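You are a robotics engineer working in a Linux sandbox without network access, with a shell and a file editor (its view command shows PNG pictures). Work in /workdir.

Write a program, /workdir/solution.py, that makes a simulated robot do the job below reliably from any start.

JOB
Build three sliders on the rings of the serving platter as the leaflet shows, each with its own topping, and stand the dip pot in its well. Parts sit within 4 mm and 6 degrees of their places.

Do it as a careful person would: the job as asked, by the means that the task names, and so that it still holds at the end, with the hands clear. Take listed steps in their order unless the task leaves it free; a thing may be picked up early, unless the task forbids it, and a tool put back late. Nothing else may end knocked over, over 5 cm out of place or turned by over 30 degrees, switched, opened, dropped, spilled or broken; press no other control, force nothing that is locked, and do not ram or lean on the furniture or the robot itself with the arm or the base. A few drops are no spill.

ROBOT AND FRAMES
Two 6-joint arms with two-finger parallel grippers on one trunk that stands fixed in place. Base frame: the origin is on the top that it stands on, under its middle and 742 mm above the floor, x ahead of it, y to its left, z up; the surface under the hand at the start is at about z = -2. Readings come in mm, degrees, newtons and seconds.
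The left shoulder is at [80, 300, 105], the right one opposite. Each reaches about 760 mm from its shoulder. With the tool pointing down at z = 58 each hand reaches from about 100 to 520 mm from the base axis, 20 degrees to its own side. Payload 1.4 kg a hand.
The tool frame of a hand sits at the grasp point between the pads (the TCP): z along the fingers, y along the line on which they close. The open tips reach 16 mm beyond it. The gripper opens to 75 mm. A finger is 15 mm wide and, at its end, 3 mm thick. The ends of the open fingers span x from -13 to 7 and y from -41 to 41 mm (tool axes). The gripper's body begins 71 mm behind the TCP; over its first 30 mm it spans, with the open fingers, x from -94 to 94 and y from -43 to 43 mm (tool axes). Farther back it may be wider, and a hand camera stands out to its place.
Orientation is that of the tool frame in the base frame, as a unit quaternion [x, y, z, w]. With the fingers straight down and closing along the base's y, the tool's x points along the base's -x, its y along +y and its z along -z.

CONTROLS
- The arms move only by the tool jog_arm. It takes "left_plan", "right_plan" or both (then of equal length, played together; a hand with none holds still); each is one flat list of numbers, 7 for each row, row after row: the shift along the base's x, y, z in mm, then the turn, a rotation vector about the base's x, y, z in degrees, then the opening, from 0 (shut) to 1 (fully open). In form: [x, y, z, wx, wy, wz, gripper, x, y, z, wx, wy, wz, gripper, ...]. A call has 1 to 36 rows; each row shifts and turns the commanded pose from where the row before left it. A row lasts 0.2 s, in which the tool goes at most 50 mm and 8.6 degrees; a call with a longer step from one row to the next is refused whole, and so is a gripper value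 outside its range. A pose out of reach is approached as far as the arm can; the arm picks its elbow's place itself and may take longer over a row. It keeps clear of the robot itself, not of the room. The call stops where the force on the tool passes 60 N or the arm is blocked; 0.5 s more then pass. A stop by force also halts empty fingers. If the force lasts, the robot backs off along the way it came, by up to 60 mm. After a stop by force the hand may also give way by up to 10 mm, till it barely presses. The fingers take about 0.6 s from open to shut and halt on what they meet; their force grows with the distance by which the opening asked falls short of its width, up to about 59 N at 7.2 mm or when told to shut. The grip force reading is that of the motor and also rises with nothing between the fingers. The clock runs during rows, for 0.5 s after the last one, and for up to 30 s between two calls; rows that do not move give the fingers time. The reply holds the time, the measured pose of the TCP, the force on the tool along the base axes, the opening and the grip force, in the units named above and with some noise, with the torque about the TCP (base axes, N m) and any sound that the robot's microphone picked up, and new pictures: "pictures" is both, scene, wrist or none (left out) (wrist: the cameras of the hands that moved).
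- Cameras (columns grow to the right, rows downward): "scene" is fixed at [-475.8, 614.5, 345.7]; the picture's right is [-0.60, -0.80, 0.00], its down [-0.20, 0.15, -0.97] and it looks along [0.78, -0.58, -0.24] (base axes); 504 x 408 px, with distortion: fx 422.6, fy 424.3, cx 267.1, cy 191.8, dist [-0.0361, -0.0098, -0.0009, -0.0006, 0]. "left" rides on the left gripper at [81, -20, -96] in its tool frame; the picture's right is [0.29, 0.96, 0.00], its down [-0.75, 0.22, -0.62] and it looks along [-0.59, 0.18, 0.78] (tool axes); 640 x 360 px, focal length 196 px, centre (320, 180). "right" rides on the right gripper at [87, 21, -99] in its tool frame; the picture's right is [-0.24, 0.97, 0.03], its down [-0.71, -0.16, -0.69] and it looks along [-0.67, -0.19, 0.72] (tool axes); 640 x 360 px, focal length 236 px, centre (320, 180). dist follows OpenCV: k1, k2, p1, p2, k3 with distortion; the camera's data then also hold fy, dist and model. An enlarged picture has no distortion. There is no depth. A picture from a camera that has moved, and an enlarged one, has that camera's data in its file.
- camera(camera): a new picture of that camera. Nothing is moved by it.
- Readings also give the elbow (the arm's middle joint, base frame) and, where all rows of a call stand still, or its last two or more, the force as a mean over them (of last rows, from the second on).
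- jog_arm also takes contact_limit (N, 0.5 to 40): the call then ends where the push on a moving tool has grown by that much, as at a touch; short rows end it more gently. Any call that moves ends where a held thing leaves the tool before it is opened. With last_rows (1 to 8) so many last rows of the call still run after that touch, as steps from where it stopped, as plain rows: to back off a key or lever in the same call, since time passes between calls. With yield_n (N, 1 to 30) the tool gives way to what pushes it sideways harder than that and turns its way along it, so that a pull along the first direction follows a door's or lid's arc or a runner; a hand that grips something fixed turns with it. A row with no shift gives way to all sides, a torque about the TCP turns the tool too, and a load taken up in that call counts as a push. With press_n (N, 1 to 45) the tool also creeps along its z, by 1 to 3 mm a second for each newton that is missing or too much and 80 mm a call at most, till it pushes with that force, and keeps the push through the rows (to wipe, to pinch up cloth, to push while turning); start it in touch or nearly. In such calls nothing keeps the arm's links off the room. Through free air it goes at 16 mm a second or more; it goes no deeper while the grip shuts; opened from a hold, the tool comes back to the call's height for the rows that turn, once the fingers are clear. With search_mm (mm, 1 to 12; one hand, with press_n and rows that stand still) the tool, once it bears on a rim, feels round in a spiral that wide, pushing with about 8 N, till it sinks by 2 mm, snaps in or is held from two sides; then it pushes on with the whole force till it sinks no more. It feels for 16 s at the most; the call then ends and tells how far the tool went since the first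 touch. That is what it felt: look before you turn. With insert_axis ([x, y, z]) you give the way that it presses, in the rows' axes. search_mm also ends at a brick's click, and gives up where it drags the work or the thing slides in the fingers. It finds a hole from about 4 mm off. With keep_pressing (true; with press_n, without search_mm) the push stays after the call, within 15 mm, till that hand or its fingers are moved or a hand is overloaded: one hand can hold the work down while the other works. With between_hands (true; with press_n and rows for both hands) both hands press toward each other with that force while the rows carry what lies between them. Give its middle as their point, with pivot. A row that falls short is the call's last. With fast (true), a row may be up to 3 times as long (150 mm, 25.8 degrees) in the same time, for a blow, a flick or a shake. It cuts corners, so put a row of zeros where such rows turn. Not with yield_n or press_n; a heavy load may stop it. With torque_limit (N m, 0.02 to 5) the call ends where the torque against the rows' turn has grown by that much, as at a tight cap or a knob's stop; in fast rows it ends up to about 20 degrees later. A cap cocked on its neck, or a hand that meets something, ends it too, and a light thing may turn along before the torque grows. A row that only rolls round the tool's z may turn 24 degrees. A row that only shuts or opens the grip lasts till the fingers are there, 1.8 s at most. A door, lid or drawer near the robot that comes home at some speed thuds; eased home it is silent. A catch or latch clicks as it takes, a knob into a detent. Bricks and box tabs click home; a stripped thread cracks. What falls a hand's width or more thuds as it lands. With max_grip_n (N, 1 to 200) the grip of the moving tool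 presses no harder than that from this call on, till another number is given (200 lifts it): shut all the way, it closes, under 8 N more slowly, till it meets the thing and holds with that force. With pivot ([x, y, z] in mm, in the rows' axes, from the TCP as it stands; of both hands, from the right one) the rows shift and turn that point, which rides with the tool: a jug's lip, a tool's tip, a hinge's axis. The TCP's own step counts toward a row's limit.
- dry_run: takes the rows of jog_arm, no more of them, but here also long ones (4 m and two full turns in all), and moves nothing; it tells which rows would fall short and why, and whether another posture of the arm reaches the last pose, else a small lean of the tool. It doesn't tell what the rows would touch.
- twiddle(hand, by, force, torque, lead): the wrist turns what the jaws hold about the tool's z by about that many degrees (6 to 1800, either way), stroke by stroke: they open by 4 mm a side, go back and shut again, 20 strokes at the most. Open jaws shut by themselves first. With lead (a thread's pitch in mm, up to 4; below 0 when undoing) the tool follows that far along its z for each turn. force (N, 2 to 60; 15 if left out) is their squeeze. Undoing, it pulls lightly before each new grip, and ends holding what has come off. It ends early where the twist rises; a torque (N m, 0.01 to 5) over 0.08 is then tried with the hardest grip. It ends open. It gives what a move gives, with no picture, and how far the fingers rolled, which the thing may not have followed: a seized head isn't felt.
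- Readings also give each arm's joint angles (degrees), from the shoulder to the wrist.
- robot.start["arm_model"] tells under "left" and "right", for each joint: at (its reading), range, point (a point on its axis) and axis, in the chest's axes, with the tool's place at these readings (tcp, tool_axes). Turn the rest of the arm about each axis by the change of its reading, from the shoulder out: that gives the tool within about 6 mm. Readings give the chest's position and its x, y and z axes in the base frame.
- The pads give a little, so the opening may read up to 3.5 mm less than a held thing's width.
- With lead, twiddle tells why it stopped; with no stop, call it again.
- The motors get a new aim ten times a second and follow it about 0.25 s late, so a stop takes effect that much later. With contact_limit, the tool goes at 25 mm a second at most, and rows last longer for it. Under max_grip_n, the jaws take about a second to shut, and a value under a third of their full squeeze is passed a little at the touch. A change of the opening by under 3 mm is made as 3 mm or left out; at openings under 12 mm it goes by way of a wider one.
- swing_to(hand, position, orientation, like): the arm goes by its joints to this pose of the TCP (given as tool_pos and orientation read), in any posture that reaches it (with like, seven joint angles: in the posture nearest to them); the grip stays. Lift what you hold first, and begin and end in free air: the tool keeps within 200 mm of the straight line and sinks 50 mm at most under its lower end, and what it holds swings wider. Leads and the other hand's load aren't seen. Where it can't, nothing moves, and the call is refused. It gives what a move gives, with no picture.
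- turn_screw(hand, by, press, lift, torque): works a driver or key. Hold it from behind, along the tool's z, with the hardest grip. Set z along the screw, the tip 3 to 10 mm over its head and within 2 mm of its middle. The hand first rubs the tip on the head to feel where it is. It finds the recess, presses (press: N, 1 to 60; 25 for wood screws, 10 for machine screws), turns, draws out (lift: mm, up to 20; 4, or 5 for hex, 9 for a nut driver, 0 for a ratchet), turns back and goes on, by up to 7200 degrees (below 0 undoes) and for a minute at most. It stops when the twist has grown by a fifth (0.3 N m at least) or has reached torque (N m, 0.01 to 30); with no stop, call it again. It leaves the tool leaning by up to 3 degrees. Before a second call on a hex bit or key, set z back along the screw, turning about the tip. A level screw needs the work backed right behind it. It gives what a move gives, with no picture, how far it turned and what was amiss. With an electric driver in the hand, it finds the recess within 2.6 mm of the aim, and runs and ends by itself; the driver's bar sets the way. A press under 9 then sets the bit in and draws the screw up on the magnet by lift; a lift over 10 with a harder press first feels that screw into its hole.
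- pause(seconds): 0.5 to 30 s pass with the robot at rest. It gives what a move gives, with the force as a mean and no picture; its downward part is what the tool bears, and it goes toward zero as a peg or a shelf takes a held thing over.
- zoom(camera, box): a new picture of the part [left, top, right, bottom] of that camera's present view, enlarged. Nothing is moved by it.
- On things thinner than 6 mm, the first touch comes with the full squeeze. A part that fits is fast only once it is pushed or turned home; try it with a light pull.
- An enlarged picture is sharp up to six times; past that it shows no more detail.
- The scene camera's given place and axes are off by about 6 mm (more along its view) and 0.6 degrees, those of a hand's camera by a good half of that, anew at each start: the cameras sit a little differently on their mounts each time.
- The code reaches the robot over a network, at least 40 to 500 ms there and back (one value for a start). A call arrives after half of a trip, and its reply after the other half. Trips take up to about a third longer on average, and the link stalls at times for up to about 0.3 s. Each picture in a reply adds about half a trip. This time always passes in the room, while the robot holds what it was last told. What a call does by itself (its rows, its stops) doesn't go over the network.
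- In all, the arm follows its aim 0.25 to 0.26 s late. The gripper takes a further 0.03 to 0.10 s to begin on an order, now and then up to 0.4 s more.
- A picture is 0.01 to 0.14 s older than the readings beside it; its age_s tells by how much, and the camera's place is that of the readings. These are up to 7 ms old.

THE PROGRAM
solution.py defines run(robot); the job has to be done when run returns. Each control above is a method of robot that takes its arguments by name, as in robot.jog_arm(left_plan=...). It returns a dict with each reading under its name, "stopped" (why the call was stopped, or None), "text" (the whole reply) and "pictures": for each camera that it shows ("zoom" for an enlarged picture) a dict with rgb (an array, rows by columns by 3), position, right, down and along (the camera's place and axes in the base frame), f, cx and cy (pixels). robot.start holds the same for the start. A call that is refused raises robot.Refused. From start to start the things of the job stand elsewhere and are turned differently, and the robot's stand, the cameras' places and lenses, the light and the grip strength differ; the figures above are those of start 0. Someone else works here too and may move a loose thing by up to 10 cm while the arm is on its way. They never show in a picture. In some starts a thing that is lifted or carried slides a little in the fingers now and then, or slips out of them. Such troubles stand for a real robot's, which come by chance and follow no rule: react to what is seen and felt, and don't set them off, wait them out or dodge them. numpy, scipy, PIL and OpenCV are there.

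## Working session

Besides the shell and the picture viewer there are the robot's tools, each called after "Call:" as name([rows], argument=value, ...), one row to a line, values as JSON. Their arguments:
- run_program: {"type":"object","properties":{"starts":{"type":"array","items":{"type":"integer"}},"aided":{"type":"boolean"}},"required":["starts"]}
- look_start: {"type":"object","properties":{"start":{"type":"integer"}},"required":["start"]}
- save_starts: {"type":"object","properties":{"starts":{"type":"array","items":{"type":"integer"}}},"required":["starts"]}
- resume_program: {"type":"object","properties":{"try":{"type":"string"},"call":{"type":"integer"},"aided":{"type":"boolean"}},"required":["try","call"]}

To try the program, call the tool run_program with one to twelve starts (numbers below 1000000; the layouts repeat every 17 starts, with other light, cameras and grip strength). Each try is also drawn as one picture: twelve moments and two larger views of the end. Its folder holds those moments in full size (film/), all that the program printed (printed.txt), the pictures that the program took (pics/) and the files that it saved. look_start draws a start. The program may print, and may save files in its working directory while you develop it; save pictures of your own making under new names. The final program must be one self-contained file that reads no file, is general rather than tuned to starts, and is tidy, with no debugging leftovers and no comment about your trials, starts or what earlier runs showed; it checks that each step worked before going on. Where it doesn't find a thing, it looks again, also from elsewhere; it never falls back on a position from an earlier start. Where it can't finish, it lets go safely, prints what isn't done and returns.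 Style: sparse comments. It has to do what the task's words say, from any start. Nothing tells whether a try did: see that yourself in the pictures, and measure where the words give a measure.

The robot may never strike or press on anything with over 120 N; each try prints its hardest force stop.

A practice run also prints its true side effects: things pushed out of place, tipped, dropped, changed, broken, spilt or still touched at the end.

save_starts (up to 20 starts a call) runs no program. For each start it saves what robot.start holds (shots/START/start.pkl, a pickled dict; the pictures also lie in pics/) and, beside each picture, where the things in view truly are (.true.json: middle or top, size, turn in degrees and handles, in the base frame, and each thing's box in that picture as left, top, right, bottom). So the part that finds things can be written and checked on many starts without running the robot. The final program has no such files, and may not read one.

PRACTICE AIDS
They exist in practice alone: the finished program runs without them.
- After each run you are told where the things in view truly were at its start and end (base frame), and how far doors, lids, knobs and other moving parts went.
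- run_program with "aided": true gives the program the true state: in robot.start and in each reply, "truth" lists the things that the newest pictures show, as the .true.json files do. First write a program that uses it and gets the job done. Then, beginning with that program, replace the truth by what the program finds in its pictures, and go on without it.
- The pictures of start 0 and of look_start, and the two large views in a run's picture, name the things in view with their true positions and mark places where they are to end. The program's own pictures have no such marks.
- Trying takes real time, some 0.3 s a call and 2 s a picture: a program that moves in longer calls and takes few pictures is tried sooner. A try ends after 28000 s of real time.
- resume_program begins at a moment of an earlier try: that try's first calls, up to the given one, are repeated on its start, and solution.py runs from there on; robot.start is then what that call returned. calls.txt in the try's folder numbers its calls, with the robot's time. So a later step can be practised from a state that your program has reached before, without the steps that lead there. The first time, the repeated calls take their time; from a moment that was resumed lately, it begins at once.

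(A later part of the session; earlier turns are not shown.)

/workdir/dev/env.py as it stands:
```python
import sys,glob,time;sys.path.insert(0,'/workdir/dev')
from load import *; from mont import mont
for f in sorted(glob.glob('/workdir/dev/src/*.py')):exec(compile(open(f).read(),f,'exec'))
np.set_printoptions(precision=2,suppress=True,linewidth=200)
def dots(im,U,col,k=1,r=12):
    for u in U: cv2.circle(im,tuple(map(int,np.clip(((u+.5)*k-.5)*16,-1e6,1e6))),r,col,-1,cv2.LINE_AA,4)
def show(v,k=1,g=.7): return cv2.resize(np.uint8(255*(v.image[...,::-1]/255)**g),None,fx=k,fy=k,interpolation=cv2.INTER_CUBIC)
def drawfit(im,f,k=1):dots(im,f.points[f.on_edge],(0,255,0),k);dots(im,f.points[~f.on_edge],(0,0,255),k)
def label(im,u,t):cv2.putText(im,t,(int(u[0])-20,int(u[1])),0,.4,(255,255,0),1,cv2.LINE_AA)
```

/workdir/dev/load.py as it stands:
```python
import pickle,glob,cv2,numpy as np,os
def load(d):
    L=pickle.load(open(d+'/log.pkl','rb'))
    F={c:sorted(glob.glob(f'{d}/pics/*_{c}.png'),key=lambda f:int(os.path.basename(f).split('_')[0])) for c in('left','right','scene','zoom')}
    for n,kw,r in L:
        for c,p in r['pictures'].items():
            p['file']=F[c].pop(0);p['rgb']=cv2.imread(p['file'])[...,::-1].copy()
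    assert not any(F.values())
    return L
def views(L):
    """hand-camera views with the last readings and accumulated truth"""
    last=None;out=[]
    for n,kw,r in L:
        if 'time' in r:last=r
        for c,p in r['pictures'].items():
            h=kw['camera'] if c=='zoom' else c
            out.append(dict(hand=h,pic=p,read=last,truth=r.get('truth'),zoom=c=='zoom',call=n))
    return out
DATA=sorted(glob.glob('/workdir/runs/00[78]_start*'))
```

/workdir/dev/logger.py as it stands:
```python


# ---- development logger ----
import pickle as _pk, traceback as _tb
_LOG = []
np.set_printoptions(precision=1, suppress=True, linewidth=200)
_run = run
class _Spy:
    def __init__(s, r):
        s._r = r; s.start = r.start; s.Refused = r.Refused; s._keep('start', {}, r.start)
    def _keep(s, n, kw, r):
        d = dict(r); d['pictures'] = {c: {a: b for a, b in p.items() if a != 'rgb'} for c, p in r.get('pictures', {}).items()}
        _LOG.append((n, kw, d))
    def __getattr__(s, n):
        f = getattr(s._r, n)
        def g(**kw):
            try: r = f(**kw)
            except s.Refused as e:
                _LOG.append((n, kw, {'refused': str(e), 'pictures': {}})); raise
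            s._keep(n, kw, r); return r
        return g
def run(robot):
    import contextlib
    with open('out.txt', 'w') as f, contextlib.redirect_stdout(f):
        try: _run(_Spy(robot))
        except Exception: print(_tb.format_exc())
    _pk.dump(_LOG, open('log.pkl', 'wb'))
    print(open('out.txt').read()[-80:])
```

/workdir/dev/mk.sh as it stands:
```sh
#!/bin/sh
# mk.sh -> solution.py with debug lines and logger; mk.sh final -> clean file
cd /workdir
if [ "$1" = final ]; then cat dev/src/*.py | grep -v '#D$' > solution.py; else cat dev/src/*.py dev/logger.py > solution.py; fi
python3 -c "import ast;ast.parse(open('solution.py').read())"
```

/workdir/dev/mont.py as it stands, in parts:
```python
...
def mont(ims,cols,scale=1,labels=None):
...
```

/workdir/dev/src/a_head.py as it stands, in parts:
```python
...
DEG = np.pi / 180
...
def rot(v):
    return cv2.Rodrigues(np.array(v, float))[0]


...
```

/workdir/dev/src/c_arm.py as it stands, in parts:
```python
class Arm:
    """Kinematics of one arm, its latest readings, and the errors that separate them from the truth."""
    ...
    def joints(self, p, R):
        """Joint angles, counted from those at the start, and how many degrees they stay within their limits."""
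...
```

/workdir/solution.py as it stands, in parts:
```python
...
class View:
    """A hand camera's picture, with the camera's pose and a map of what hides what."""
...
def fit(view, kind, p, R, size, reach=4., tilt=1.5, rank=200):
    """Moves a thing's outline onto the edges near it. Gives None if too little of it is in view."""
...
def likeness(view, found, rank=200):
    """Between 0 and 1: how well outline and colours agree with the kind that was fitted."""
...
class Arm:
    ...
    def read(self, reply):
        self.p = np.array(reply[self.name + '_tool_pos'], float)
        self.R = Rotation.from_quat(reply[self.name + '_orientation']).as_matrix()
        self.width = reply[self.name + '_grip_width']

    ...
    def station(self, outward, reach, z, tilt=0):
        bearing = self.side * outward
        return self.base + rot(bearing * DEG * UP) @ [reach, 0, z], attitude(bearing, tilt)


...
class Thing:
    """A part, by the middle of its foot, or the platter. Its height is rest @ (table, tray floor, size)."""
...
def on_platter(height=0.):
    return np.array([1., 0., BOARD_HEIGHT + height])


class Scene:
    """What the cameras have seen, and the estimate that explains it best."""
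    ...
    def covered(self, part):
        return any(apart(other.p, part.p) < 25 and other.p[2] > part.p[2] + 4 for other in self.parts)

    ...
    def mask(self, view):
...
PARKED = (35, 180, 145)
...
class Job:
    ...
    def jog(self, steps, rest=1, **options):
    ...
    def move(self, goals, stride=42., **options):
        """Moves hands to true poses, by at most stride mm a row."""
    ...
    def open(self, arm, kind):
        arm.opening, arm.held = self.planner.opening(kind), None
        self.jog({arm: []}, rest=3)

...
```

```bash
cd /workdir && python3 - <<'E'
s=open('dev/logger.py').read()
s=s.replace("def run(robot):","""_SNAP = []
_update = Scene.update
def _upd(self, view):
    pre = (view.p, view.R, [(t.kind, t.p, t.R) for t in self.parts])
    r = _update(self, view); h = view.arm.held
    _SNAP.append(dict(n=len(self.views), call=len(_LOG) - 1, arm=view.arm.name, p=view.p, R=view.R, hand_p=view.hand_p, hand_R=view.hand_R, width=view.width, common=self.common.copy(), pre=pre,
        parts=[(t.kind, t.p, t.R, t.rest, t in view.seen) for t in self.parts], platter=(self.platter.p, self.platter.R), held=h and (h.part.kind, h.p, h.R, h.size)))
    return r
Scene.update = _upd
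def run(robot):""")
s=s.replace("    _pk.dump(_LOG","    _pk.dump(_SNAP, open('snap.pkl', 'wb'))\n    _pk.dump(_LOG")
open('dev/logger.py','w').write(s)
E
cat > dev/replay.py <<'E'
import sys,os,pickle;sys.path.insert(0,'/workdir/dev')
from load import load
d=os.path.abspath(sys.argv[1]);L=load(d)
class R:
    class Refused(Exception):pass
    start=L[0][2];i=0
    def __getattr__(s,n):
        def f(**kw):
            s.i+=1;assert L[s.i][0]==n,(s.i,n,L[s.i][0]);return L[s.i][2]
        return f
src=open('/workdir/solution.py').read();os.makedirs('/tmp/rp',exist_ok=True);os.chdir('/tmp/rp');exec(src);run(R())
E
cat >> dev/env.py <<'E'
def snaps(d,f=None):
    L=pickle.load(open(d+'/log.pkl','rb'));SN=pickle.load(open(f or d+'/snap.pkl','rb'))
    for sn in SN:
        (c,p),=L[sn['call']][2]['pictures'].items();sn['pic']=p;sn['zoom']=c=='zoom';sn['file']=f"{d}/pics/{sn['call']:03d}_{c}.png";sn['truth']=L[sn['call']][2].get('truth')
    return {sn['n']:sn for sn in SN}
def restore(sn):
    v=View({**sn['pic'],'rgb':cv2.imread(sn['file'])[...,::-1]});S=Scene([]);S.common=sn['common']
    for k in('p','R','hand_p','hand_R','width'):setattr(v,k,sn[k])
    h=sn['held'];v.arm=SimpleNamespace(held=h and SimpleNamespace(part=Thing(h[0],None,None,None),p=h[1],R=h[2],size=h[3]))
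    S.parts=[Thing(*t[:4]) for t in sn['parts']];S.platter=Thing('platter',*sn['platter'],on_platter());S.mask(v);return S,v
def overlay(sn,k=1):
    S,v=restore(sn);im=show(v,k);h=v.arm.held
    for kind,p,R,s,rank in [(t.kind,t.p,t.R,S.size,v.rank.get(t,0)) for t in S.parts+[S.platter] if t is S.platter or not S.covered(t)]+([(h.part.kind,v.hand_p+v.hand_R@h.p,v.hand_R@h.R,h.size,200)] if h else []):
        f=fit(v,kind,p,R,s,8.,1.5,rank)
        if f and norm(p-v.p)<400:
            drawfit(im,f,k);label(im,f.points.mean(0)*k,f'{kind[:3]} m{f.match:.2f} s{f.shown:.2f} L{likeness(v,f,rank):.2f}')
    label(im,(25,12),str(sn['n']));return im
E
cat > dev/ov.py <<'E'
from env import *
ims=[]
for a in sys.argv[2:]:
    if '_' in a:SN=snaps('runs/'+a)
    else:ims.append(overlay(SN[int(a)]))
cv2.imwrite('dev/m1.png',mont(ims,int(sys.argv[1]),1 if int(sys.argv[1])<3 else .8))
E
export OMP_NUM_THREADS=1 OPENBLAS_NUM_THREADS=1; dev/mk.sh; time python3 dev/replay.py runs/010_start0; cp /tmp/rp/snap.pkl runs/010_start0/; python3 dev/ov.py 2 010_start0 14 15 24 25 26 27; python3 - <<'E'
import pickle
L=pickle.load(open('runs/010_start0/log.pkl','rb'))
for i,(n,kw,r) in enumerate(L[:58]):
    for t in r.get('truth',[]) if r['pictures'] else []:
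        if t['name']=='dip pot':print(i,t)
print([r['text'] for n,kw,r in L if 'max_grip_n' in kw][0])
E
```

```text
.3 -0.2  0.1] 0.9392
Not done: the bottom bun does not come to lie in its place

0 {'name': 'dip pot', 'centre': [386.0, -179.0, 18.0], 'size': [48.0, 47.0, 33.0], 'yaw': -52.0, 'tilt': 0, 'foot_top_z': [1.0, 35.0]}
2 {'name': 'dip pot', 'centre': [386.0, -179.0, 18.0], 'size': [48.0, 47.0, 33.0], 'yaw': -52.0, 'tilt': 0, 'foot_top_z': [1.0, 35.0]}
3 {'name': 'dip pot', 'centre': [386.0, -179.0, 18.0], 'size': [48.0, 47.0, 33.0], 'yaw': -52.0, 'tilt': 0, 'foot_top_z': [1.0, 35.0]}
5 {'name': 'dip pot', 'centre': [386.0, -179.0, 18.0], 'size': [48.0, 47.0, 33.0], 'yaw': -52.0, 'tilt': 0, 'foot_top_z': [1.0, 35.0]}
6 {'name': 'dip pot', 'centre': [386.0, -179.0, 18.0], 'size': [48.0, 47.0, 33.0], 'yaw': -52.0, 'tilt': 0, 'foot_top_z': [1.0, 35.0]}
7 {'name': 'dip pot', 'centre': [386.0, -179.0, 18.0], 'size': [48.0, 47.0, 33.0], 'yaw': -52.0, 'tilt': 0, 'foot_top_z': [1.0, 35.0]}
8 {'name': 'dip pot', 'centre': [386.0, -179.0, 18.0], 'size': [48.0, 47.0, 33.0], 'yaw': -52.0, 'tilt': 0, 'foot_top_z': [1.0, 35.0]}
9 {'name': 'dip pot', 'centre': [386.0, -179.0, 18.0], 'size': [48.0, 47.0, 33.0], 'yaw': -52.0, 'tilt': 0, 'foot_top_z': [1.0, 35.0]}
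10 {'name': 'dip pot', 'centre': [386.0, -179.0, 18.0], 'size': [48.0, 47.0, 33.0], 'yaw': -52.0, 'tilt': 0, 'foot_top_z': [1.0, 35.0]}
13 {'name': 'dip pot', 'centre': [386.0, -179.0, 18.0], 'size': [48.0, 47.0, 33.0], 'yaw': -52.0, 'tilt': 0, 'foot_top_z': [1.0, 35.0]}
15 {'name': 'dip pot', 'centre': [386.0, -179.0, 18.0], 'size': [48.0, 47.0, 33.0], 'yaw': -52.0, 'tilt': 0, 'foot_top_z': [1.0, 35.0]}
17 {'name': 'dip pot', 'centre': [386.0, -179.0, 18.0], 'size': [48.0, 47.0, 33.0], 'yaw': -52.0, 'tilt': 0, 'foot_top_z': [1.0, 35.0]}
19 {'name': 'dip pot', 'centre': [386.0, -177.0, 18.0], 'size': [48.0, 47.0, 33.0], 'yaw': -53.0, 'tilt': 0, 'foot_top_z': [1.0, 35.0]}
21 {'name': 'dip pot', 'centre': [388.0, -177.0, 35.0], 'size': [48.0, 47.0, 33.0], 'yaw': -53.0, 'tilt': 0, 'foot_top_z': [18.0, 52.0]}
24 {'name': 'dip pot', 'centre': [391.0, -176.0, 18.0], 'size': [48.0, 47.0, 33.0], 'yaw': -55.0, 'tilt': 0, 'foot_top_z': [1.0, 35.0]}
26 {'name': 'dip pot', 'centre': [391.0, -176.0, 18.0], 'size': [48.0, 47.0, 33.0], 'yaw': -55.0, 'tilt': 0, 'foot_top_z': [1.0, 35.0]}
28 {'name': 'dip pot', 'centre': [391.0, -176.0, 18.0], 'size': [48.0, 47.0, 33.0], 'yaw': -55.0, 'tilt': 0, 'foot_top_z': [1.0, 35.0]}
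31 {'name': 'dip pot', 'centre': [391.0, -176.0, 18.0], 'size': [48.0, 47.0, 33.0], 'yaw': -55.0, 'tilt': 0, 'foot_top_z': [1.0, 35.0]}
33 {'name': 'dip pot', 'centre': [392.0, -176.0, 18.0], 'size': [48.0, 47.0, 33.0], 'yaw': -55.0, 'tilt': 0, 'foot_top_z': [2.0, 35.0]}
35 {'name': 'dip pot', 'centre': [393.0, -176.0, 35.0], 'size': [48.0, 47.0, 33.0], 'yaw': -55.0, 'tilt': 0, 'foot_top_z': [19.0, 52.0]}
38 {'name': 'dip pot', 'centre': [326.0, 106.0, 53.0], 'size': [48.0, 47.0, 33.0], 'yaw': -19.0, 'tilt': 1, 'foot_top_z': [36.0, 70.0]}
39 {'name': 'dip pot', 'centre': [326.0, 106.0, 53.0], 'size': [48.0, 47.0, 33.0], 'yaw': -19.0, 'tilt': 1, 'foot_top_z': [36.0, 70.0]}
43 {'name': 'dip pot', 'centre': [323.0, 107.0, 35.0], 'size': [48.0, 47.0, 33.0], 'yaw': -19.0, 'tilt': 1, 'foot_top_z': [17.0, 52.0]}
44 {'name': 'dip pot', 'centre': [323.0, 107.0, 35.0], 'size': [48.0, 47.0, 33.0], 'yaw': -19.0, 'tilt': 1, 'foot_top_z': [17.0, 52.0]}
54 {'name': 'dip pot', 'centre': [324.0, 106.0, 28.0], 'size': [48.0, 47.0, 33.0], 'yaw': -19.0, 'tilt': 9, 'foot_top_z': [7.0, 50.0]}
57 {'name': 'dip pot', 'centre': [324.0, 106.0, 28.0], 'size': [48.0, 47.0, 33.0], 'yaw': -19.0, 'tilt': 9, 'foot_top_z': [7.0, 50.0]}
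time: 46.7
left_tool_pos: [206.9, 404.9, 145.5]
left_orientation: [-0.299, 0.954, 0.003, -0.002]
left_ft_force: [2.4, 0.6, 0.7]
left_mean force: [1.53, 0.54, 0.81]
left_wrist_torque: [0.0, 0.0, 0.01]
left_grip_width: 0.0
left_gripper_force: 39.7
left_joint angles: [-35.1, -10.1, 0.0, 109.2, 81.1, 90.4, -0.3]
left_elbow: [38.1, 285.3, 365.1]
right_tool_pos: [381.2, -180.2, 34.1]
right_orientation: [-0.186, 0.969, 0.043, 0.159]
right_ft_force: [0.5, 1.7, 0.7]
right_mean force: [0.07, 0.03, 0.46]
right_wrist_torque: [-0.08, 0.06, -0.01]
right_grip_width: 47.0
right_gripper_force: 10.2
right_joint angles: [19.7, 11.1, 0.0, 113.2, 36.9, 88.0, -1.7]
right_elbow: [126.0, -276.0, 364.1]
right joints allow a turn about the tool's z of: [120.0, -120.0]
chest position: [0.1, -0.0, 104.9]
chest axes: [[1.0, 0.0, 0.0], [0.0, 1.0, 0.0], [0.0, 0.0, 1.0]]
real	0m49.059s
user	0m47.917s
sys	0m0.280s
[ WARN:0@0.431] global loadsave.cpp:275 findDecoder imread_('runs/010_start0/pics/043_right.png'): can't open/read file: check file path/integrity
Traceback (most recent call last):
  File "/workdir/dev/ov.py", line 5, in <module>
    else:ims.append(overlay(SN[int(a)]))
                    ~~~~~~~^^^^^^^^^^^^
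  File "/workdir/dev/env.py", line 21, in overlay
    S,v=restore(sn);im=show(v,k);h=v.arm.held
        ~~~~~~~^^^^
  File "/workdir/dev/env.py", line 16, in restore
    v=View({**sn['pic'],'rgb':cv2.imread(sn['file'])[...,::-1]});S=Scene([]);S.common=sn['common']
                              ~~~~~~~~~~~~~~~~~~~~~~^^^^^^^^^^
TypeError: 'NoneType' object is not subscriptable
```

View /workdir/dev/m1.png

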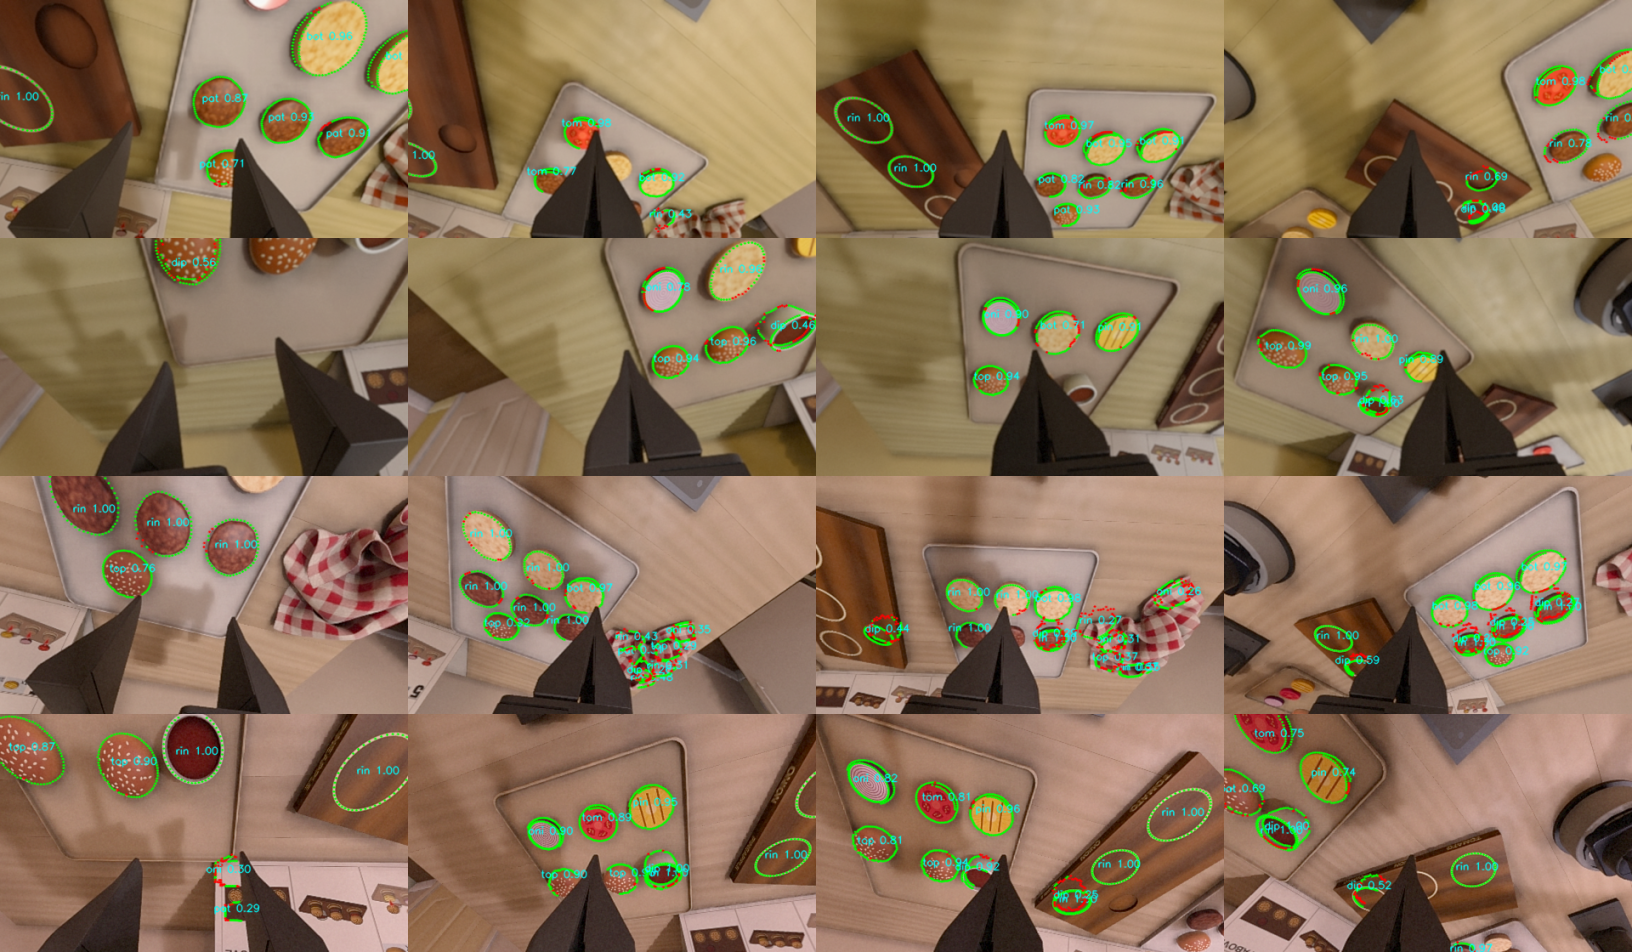

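```bash
cd /workdir && ls runs/010_start0/pics | grep png | tr '\n' ' '; python3 - <<'E'
s=open('dev/env.py').read()
s=s.replace("    for sn in SN:\n","""    F={c:sorted(glob.glob(f'{d}/pics/*_{c}.png'),key=lambda f:int(os.path.basename(f).split('_')[0])) for c in('left','right','scene','zoom')}
    for n,kw,r in L:
        for c,p in r['pictures'].items():p['file']=F[c].pop(0) if F[c] else None
    for sn in SN:
""").replace("""f"{d}/pics/{sn['call']:03d}_{c}.png\"""","p['file']")
open('dev/env.py','w').write(s)
E
python3 dev/ov.py 2 010_start0 14 15 24 25 26 27
```

```text
000_left.png 000_right.png 000_scene.png 002_zoom.png 003_zoom.png 006_zoom.png 007_zoom.png 008_left.png 008_right.png 009_left.png 009_right.png 011_left.png 011_right.png 012_left.png 012_right.png 017_right.png 019_zoom.png 021_zoom.png 024_zoom.png 026_zoom.png 030_right.png 032_right.png 035_zoom.png 038_zoom.png 041_zoom.png 043_zoom.png 047_right.png 048_zoom.png 052_right.png 053_zoom.png 066_right.png 070_left.png 072_left.png 075_left.png 077_left.png 080_left.png 082_left.png 085_left.png 087_left.png 090_left.png 092_left.png 095_left.png 097_left.png 099_left.png 102_left.png 104_left.png 
```

View /workdir/dev/m1.png

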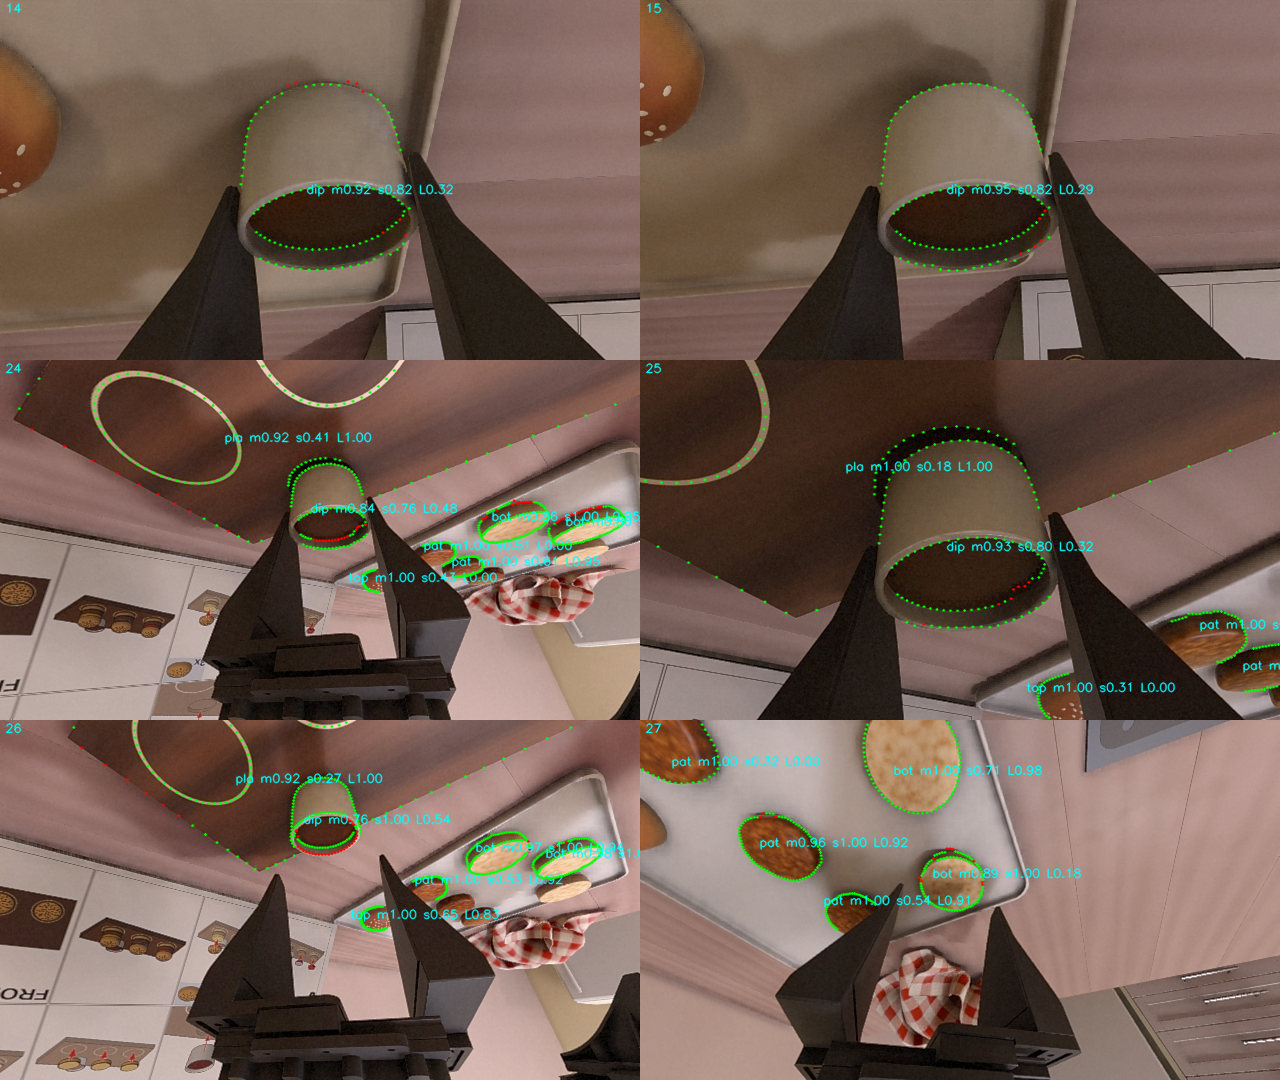

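```bash
cd /workdir && cat > dev/t16.py <<'E'
from env import *
L=pickle.load(open(sys.argv[1]+'/log.pkl','rb'));h=sys.argv[2]
a=Arm(h,L[0][2]);p,R=a.p,a.R;q0=np.zeros(6);c0=q0
for i,(n,kw,r) in enumerate(L[:int(sys.argv[3])]):
    if h+'_plan' in kw:
        rows=np.reshape(kw[h+'_plan'],(-1,7))
        for row in rows:p=p+row[:3];R=rot(row[3:6]*DEG)@R
        a.read(r);q=a.joints(a.p,a.R)[0]/DEG;c=a.joints(p,R)[0]/DEG
        f=lambda v:' '.join(f'{x:6.2f}' for x in v)
        print(f'{i:3d} {len(rows):2d} dq',f(q-q0),'| c-q',f(c-q),'| f',f(r[h+'_ft_force']));q0=q
E
python3 dev/t16.py runs/010_start0 right 56
```

```text
Traceback (most recent call last):
  File "/workdir/dev/t16.py", line 3, in <module>
    a=Arm(h,L[0][2]);p,R=a.p,a.R;q0=np.zeros(6);c0=q0
  File "/workdir/dev/src/c_arm.py", line 20, in __init__
    view = View(start['pictures'][name])
  File "/workdir/dev/src/b_vision.py", line 5, in __init__
    self.image = picture['rgb'].astype(np.float32)
                 ~~~~~~~^^^^^^^
KeyError: 'rgb'
```

```bash
cd /workdir && cat >> dev/env.py <<'E'
def light(d):
    L=pickle.load(open(d+'/log.pkl','rb'))
    for p in L[0][2]['pictures'].values():p['rgb']=np.zeros((2,2,3))
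    return L
E
sed -i "s|L=pickle.load(open(sys.argv\[1\]+'/log.pkl','rb'))|L=light(sys.argv[1])|" dev/t16.py; python3 dev/t16.py runs/010_start0 right 56;python3 dev/t16.py runs/010_start0 left 66
```

```text
  1  8 dq -25.36 -11.05  13.03  -1.29   0.30  -0.30 | c-q   0.15  -0.07  -0.21   0.01   0.17  -0.39 | f   3.30  -1.40   0.60
  4  7 dq  10.22 -28.40  26.32   1.25  -0.01  -0.50 | c-q   0.13  -0.12   0.20   0.20   0.36  -0.23 | f   1.40  -1.40   2.20
  7  7 dq  -9.98  28.29 -26.44  -1.19   0.21   0.02 | c-q  -0.06  -0.04   0.13   0.08   0.34  -0.24 | f  -1.50   1.80  -0.80
  8  7 dq   9.74 -28.13  26.76   1.15  -0.04  -0.02 | c-q   0.12  -0.30   0.27   0.31   0.35  -0.13 | f   1.80  -0.40   1.00
  9 14 dq  61.01  -0.66   0.58   0.09   0.06   0.41 | c-q   0.01   0.29  -0.28   0.38   0.30   0.31 | f  -0.50  -1.90  -0.40
 10  8 dq -20.84  28.87 -27.39  -1.32   0.18   0.46 | c-q  -0.01   0.32  -0.55   0.57   0.08  -0.48 | f  -3.40  -0.80  -2.50
 11 13 dq -60.16 -23.51  23.00   0.49   0.03  -1.26 | c-q   0.21  -0.11   0.07   0.34  -0.17   0.08 | f   1.70  -1.10   1.70
 12 13 dq  55.03  18.88  -2.06 -34.45  -1.74  -1.09 | c-q   0.07   0.12  -0.38  -0.35  -0.32  -0.08 | f  -2.00  -0.30  -0.50
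 14  3 dq  -0.01   0.72   2.13  -4.07  -0.28   0.01 | c-q   0.04   0.04   0.24  -0.76  -0.51  -0.41 | f   0.40   0.10   1.50
 16  6 dq  -0.06   0.97   4.47  -5.58  -0.22  -0.02 | c-q   0.07   0.42  -0.39  -0.15  -0.32  -0.42 | f  -0.30  -0.20   1.90
 18  4 dq  -0.13   0.24  -0.11  -0.01  -0.06  -0.12 | c-q   0.20   0.18  -0.28  -0.14  -0.26  -0.30 | f   0.50   1.70   0.70
 20  3 dq   0.12  -0.97  -2.95   3.55  -0.04   0.00 | c-q   0.06  -0.16  -0.54   0.84  -0.23  -0.32 | f  -0.40  -0.20  -2.70
 22  3 dq   0.10   0.04  -0.07   0.16   0.13   0.08 | c-q  -0.05  -0.20  -0.47   0.68  -0.35  -0.40 | f  -0.30   0.30  -2.60
 23  5 dq   4.72   5.10 -26.47  41.24   0.05  -0.24 | c-q  -0.17   0.25  -0.42   0.80  -0.31  -0.51 | f  -2.90  -1.90  -1.20
 25  5 dq  -5.07  -2.58  18.75 -31.93  -0.18   0.08 | c-q  -0.07  -0.08   0.07  -0.87  -0.51  -0.35 | f   1.60   1.00   0.10
 27  3 dq  -0.20  -0.40   4.02  -6.10  -0.24  -0.06 | c-q   0.00  -0.22   0.16  -0.90  -0.49  -0.65 | f   2.50   1.40   0.10
 29  5 dq  -0.41   2.11   1.58  -2.84  -0.85  -0.53 | c-q   0.06   0.24  -0.15  -0.47  -0.42  -0.39 | f  -0.50   0.00   0.60
 30  2 dq  -0.02   0.26   0.08  -0.12  -0.17  -0.11 | c-q   0.13   0.46  -0.54   0.09  -0.17  -0.02 | f  -0.90   0.50   0.70
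 32  4 dq   0.13   0.27  -0.13  -0.02   0.13   0.10 | c-q   0.00   0.18  -0.41   0.11  -0.30  -0.12 | f  -3.50  -0.60  -0.10
 34  3 dq  -0.09  -0.95  -2.96   3.79  -0.12  -0.07 | c-q   0.08  -0.05  -0.69   0.76  -0.18  -0.07 | f  -0.20  -0.10  -2.30
 36  2 dq  -0.01  -0.48  -1.76   2.38   0.11   0.10 | c-q   0.08  -0.06  -0.71   0.65  -0.30  -0.18 | f   0.00  -0.60  -2.10
 37 18 dq  36.46  29.39 -45.87  15.42  -0.65  -0.16 | c-q   0.09   0.16  -0.23   0.18  -0.28   0.22 | f  -2.50  -2.70  -1.90
 40  5 dq   0.32  -0.13   3.99  -3.10   0.10   0.33 | c-q   0.04  -0.02   0.13  -0.91   0.06   0.35 | f   0.90   0.50   0.40
 41  2 dq   0.00  -0.08   0.97  -1.45   0.17   0.10 | c-q  -0.01  -0.11  -0.48  -0.55   0.23   0.38 | f   2.50   3.70  -0.70
 42  2 dq  -0.08  -0.24  -0.18  -0.09  -0.01   0.04 | c-q   0.02   0.04  -0.93  -0.09   0.41   0.38 | f   3.40   4.10  -0.40
 45  2 dq  -0.25  -0.07  -0.89  -0.11  -0.17  -0.14 | c-q   0.03   0.56  -0.91   0.69   0.45   0.41 | f  -3.60  -5.00  -2.00
 46  2 dq   0.13   0.52  -0.26   0.77   0.28   0.00 | c-q  -0.10   0.55  -0.61   0.68   0.21   0.44 | f   0.00  -0.50   0.80
 47  2 dq  -0.09   0.01   0.33  -0.14  -0.12   0.02 | c-q  -0.13   0.53  -0.64   0.81   0.09   0.44 | f  -1.00  -0.10  -0.20
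 48  3 dq  -0.10  -0.25   2.41  -2.51   0.06   0.16 | c-q  -0.03   0.82  -0.95   1.27  -0.09   0.31 | f   1.50   2.10   6.80
 49  2 dq  -0.01   0.25  -0.38   0.35  -0.12  -0.10 | c-q   0.07   0.87  -0.89   1.39  -0.15   0.26 | f   1.40   1.30   4.80
 50  2 dq   0.09   0.02  -0.03  -0.01   0.01   0.03 | c-q   0.08   0.90  -0.79   1.51  -0.22   0.20 | f   0.60   1.00   6.80
 51  2 dq   0.15   0.29  -0.45   0.38  -0.08  -0.04 | c-q  -0.06   0.64  -0.24   1.25  -0.21   0.18 | f  -1.50  -4.10   4.90
 52  3 dq  -0.13   0.01   0.56   0.11   0.04   0.05 | c-q   0.07   0.63  -0.81   1.14  -0.25   0.12 | f   0.40   0.40   0.90
 53  7 dq  -0.09   0.99 -13.29  12.56  -0.03  -0.09 | c-q   0.07   0.82  -1.46   1.37  -0.25   0.13 | f  -3.70  -4.00  -2.00
 55 25 dq -89.94 -53.02  58.76  12.45   2.20   1.63 | c-q   0.22  -0.14  -0.13   0.45   0.47   0.08 | f   0.60  -0.60   0.70
  1  8 dq -25.17 -11.23  13.52  -1.57   0.47  -0.04 | c-q  -0.07   0.06  -0.34  -0.08   0.04  -0.61 | f   0.40   0.90   0.90
  4  7 dq   9.98 -28.27  26.30   1.04  -0.04  -0.74 | c-q  -0.24  -0.03   0.05   0.18   0.11  -0.60 | f   1.20   0.60   0.70
  7  7 dq -10.13  27.98 -26.16  -1.25   0.08  -0.35 | c-q  -0.09   0.39  -0.49   0.31   0.11  -0.05 | f  -2.40  -1.80  -1.10
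  8  7 dq  10.27 -27.38  25.72   1.90  -0.08   0.49 | c-q  -0.38  -0.30   0.52  -0.25   0.19  -0.16 | f   1.30   1.20   0.90
  9 14 dq  59.97  -0.88   1.16  -0.21  -0.05   0.38 | c-q  -0.03  -0.28   0.28  -0.35   0.33  -0.03 | f   0.10   1.70   0.00
 10  8 dq -20.30  28.30 -26.71  -2.47   0.26  -0.01 | c-q   0.15   0.10  -0.32   0.42   0.20  -0.37 | f  -2.90   1.60  -2.10
 11 13 dq -59.89 -23.53  22.69   1.48   0.38  -0.60 | c-q   0.16  -0.00  -0.07   0.20  -0.31  -0.17 | f   0.60   0.40   0.90
 56  5 dq -10.19   7.78  12.52 -20.32   1.81   7.63 | c-q  -0.05   0.29  -0.10  -0.35   0.35   0.59 | f  -0.20  -0.10   0.90
 58  3 dq   6.32   0.65 -18.31  16.90   0.47  -6.18 | c-q   0.04   0.28  -0.32   0.67   0.45  -0.47 | f  -2.30  -1.50  -1.40
 60  3 dq  -4.09   9.79   9.65  -8.12   0.97  -0.57 | c-q  -0.11   0.24  -0.16  -0.50   0.31  -0.59 | f   0.60  -0.70   0.90
 62  3 dq   4.09  -9.60  -9.41   8.08  -0.09  -0.61 | c-q   0.32   0.05  -0.45   0.46  -0.19  -0.37 | f   1.00   0.80  -0.30
 64  3 dq  -5.35   9.36   9.24  -8.06  -1.63  -1.07 | c-q   0.17   0.27  -0.26  -0.37  -0.63  -0.28 | f  -0.30  -0.40   0.60
```

```bash
cd /workdir && cat dev/src/*.py > solution.py && cat >> solution.py <<'E'
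def run(robot):
    job=Job(robot);a=job.arms[1]
    f=lambda v:' '.join(f'{x:6.2f}' for x in v)
    job.move({job.arms[0]:job.arms[0].station(*PARKED)})
    job.move({a:a.station(-50,470,90,12)});p0=a.p;q0=a.joints(a.p,a.R)[0]
    def rep(t):print(t.ljust(8),f(a.p-p0),'|',f((a.joints(a.p,a.R)[0]-q0)/DEG))
    for s in(.5,.5,.5,1,2,4):a.read(robot.pause(seconds=s));rep('pause')
    for i in range(8):job.jog({a:[]});rep('zero')
    for i in range(4):job.jog({a:[]},rest=8);rep('zero8')
    for i in range(8):job.jog({a:[[0,0,0,0,0,0.01]]},rest=0);rep('tiny')
    for i in range(8):job.jog({a:[[0,0,2.5,0,0,0]]*4+[[0,0,-2.5,0,0,0]]*4});rep('updown')
    for i in range(6):job.jog({a:[[0,0,5,0,0,0]]*2+[[0,0,-1,0,0,0]]*10},rest=4,contact_limit=30);rep('slow')
    for i in range(3):job.jog({job.arms[0]:[]},rest=2);rep('other')
E
cat dev/logger.py >> solution.py
```

```text
(no output)
```

Call:
run_program(starts=[0], aided=true)

```text
start 0: the program ran to its end; ended at 89 s after 45 calls; force stops 0; side effects: none; picture: runs/011_start0/film.png
truly, at the start (base frame, mm): serving platter middle [270.0, 80.0, 6.0], turned -17.0 degrees; bottom bun middle [213.0, 454.0, 9.0], turned -145.0 degrees; fried patty middle [320.0, 460.0, 8.0], turned -84.0 degrees; tomato slice middle [270.0, -280.0, 6.0], turned 22.0 degrees; sesame top bun middle [423.0, 320.0, 14.0], turned 149.0 degrees; bottom bun middle [204.0, 366.0, 9.0], turned 16.0 degrees; fried patty middle [328.0, 382.0, 8.0], turned -34.0 degrees; onion slice middle [308.0, -369.0, 6.0], turned -29.0 degrees; sesame top bun middle [375.0, -274.0, 14.0], turned -150.0 degrees; bottom bun middle [253.0, 291.0, 9.0], turned 72.0 degrees; fried patty middle [336.0, 304.0, 8.0], turned 16.0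 degrees; pineapple slice middle [278.0, -215.0, 6.0], turned 21.0 degrees; sesame top bun middle [390.0, -349.0, 14.0], turned -59.0 degrees; dip pot middle [386.0, -179.0, 18.0], turned -52.0 degrees; cream tray middle [376.0, -276.0, 3.0], turned -79.0 degrees; white tray middle [314.0, 381.0, 3.0], turned -84.0 degrees
truly, at the end (base frame, mm): serving platter middle [270.0, 80.0, 6.0], turned -17.0 degrees; bottom bun middle [213.0, 454.0, 9.0], turned -145.0 degrees; fried patty middle [320.0, 460.0, 8.0], turned -84.0 degrees; tomato slice middle [270.0, -280.0, 6.0], turned 22.0 degrees; sesame top bun middle [423.0, 320.0, 14.0], turned 149.0 degrees; bottom bun middle [204.0, 366.0, 9.0], turned 16.0 degrees; fried patty middle [328.0, 382.0, 8.0], turned -34.0 degrees; onion slice middle [308.0, -369.0, 6.0], turned -29.0 degrees; sesame top bun middle [375.0, -274.0, 14.0], turned -150.0 degrees; bottom bun middle [253.0, 291.0, 9.0], turned 72.0 degrees; fried patty middle [336.0, 304.0, 8.0], turned 16.0 degrees; pineapple slice middle [278.0, -215.0, 6.0], turned 21.0 degrees; sesame top bun middle [390.0, -349.0, 14.0], turned -59.0 degrees; dip pot middle [386.0, -179.0, 18.0], turned -52.0 degrees; white tray middle [314.0, 381.0, 3.0], turned -84.0 degrees; slider platter leaflet middle [607.0, 99.0, 130.0], turned -84.0 degrees
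-0.04
other     -0.60   0.20  -3.70 |   0.06   0.69  -0.39   0.32  -0.03  -0.04
```

```bash
cd /workdir && cat runs/011_start0/out.txt
```

```text
pause      0.00   0.00   0.00 |   0.00   0.00   0.00   0.00   0.00   0.00
pause      0.00   0.00   0.00 |   0.00   0.00   0.00   0.00   0.00   0.00
pause      0.00   0.00   0.00 |   0.00   0.00   0.00   0.00   0.00   0.00
pause      0.00   0.00   0.00 |   0.00   0.00   0.00   0.00   0.00   0.00
pause      0.00   0.00   0.00 |   0.00   0.00   0.00   0.00   0.00   0.00
pause      0.00   0.00   0.00 |   0.00   0.00   0.00   0.00   0.00   0.00
zero       0.00   0.00   0.00 |   0.00   0.00   0.00   0.00   0.00   0.00
zero       0.00   0.00   0.00 |   0.00   0.00   0.00   0.00   0.00   0.00
zero       0.00   0.00   0.00 |   0.00   0.00   0.00   0.00   0.00   0.00
zero       0.00   0.00   0.00 |   0.00   0.00   0.00   0.00   0.00   0.00
zero       0.00   0.00   0.00 |   0.00   0.00   0.00   0.00   0.00   0.00
zero       0.00   0.00   0.00 |   0.00   0.00   0.00   0.00   0.00   0.00
zero       0.00   0.00   0.00 |   0.00   0.00   0.00   0.00   0.00   0.00
zero       0.00   0.00   0.00 |   0.00   0.00   0.00   0.00   0.00   0.00
zero8      0.00   0.00   0.00 |   0.00   0.00   0.00   0.00   0.00   0.00
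zero8      0.00   0.00   0.00 |   0.00   0.00   0.00   0.00   0.00   0.00
zero8      0.00   0.00   0.00 |   0.00   0.00   0.00   0.00   0.00   0.00
zero8      0.00   0.00   0.00 |   0.00   0.00   0.00   0.00   0.00   0.00
tiny       0.00   0.00   0.00 |   0.00   0.00   0.00   0.00   0.00   0.00
tiny       0.00   0.00   0.00 |   0.00   0.00   0.00   0.00   0.00   0.00
tiny       0.00   0.00   0.00 |   0.00   0.00   0.00   0.00   0.00   0.00
tiny       0.00   0.00   0.00 |   0.00   0.00   0.00   0.00   0.00   0.00
tiny       0.00   0.00   0.00 |   0.00   0.00   0.00   0.00   0.00   0.00
tiny       0.00   0.00   0.00 |   0.00   0.00   0.00   0.00   0.00   0.00
tiny       0.00   0.00   0.00 |   0.00   0.00   0.00   0.00   0.00   0.00
tiny       0.00   0.00   0.00 |   0.00   0.00   0.00   0.00   0.00   0.00
updown    -0.40  -0.30  -3.30 |   0.00   0.61  -0.33   0.34  -0.04   0.00
updown    -0.40   0.50  -1.40 |   0.06   0.57  -0.71   0.49  -0.03   0.06
updown    -0.40  -0.60  -4.20 |  -0.04   0.62  -0.15   0.25  -0.09  -0.03
updown    -0.20   0.00  -3.30 |   0.01   0.77  -0.62   0.47  -0.04  -0.09
updown    -0.50  -0.60  -4.60 |  -0.03   0.56   0.05   0.10  -0.09  -0.02
updown    -0.10  -0.30  -3.60 |  -0.03   0.66  -0.36   0.32  -0.04  -0.03
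updown    -0.20  -0.60  -3.80 |  -0.04   0.52  -0.07   0.16  -0.04  -0.04
updown     0.10   0.30  -1.20 |  -0.00   0.66  -0.92   0.61  -0.04   0.00
slow      -0.20  -0.60  -4.00 |  -0.04   0.50   0.01   0.10  -0.04  -0.04
slow      -0.40  -0.30  -3.30 |   0.00   0.61  -0.33   0.34  -0.04   0.00
slow      -0.30   0.10  -3.60 |   0.02   0.74  -0.50   0.37  -0.03   0.02
slow      -0.70   0.20  -3.20 |   0.07   0.71  -0.53   0.45  -0.03  -0.03
slow      -0.90  -0.20  -3.50 |   0.06   0.50  -0.09   0.21  -0.03  -0.04
slow      -0.60   0.20  -3.70 |   0.06   0.69  -0.39   0.32  -0.03  -0.04
other     -0.60   0.20  -3.70 |   0.06   0.69  -0.39   0.32  -0.03  -0.04
other     -0.60   0.20  -3.70 |   0.06   0.69  -0.39   0.32  -0.03  -0.04
other     -0.60   0.20  -3.70 |   0.06   0.69  -0.39   0.32  -0.03  -0.04
```

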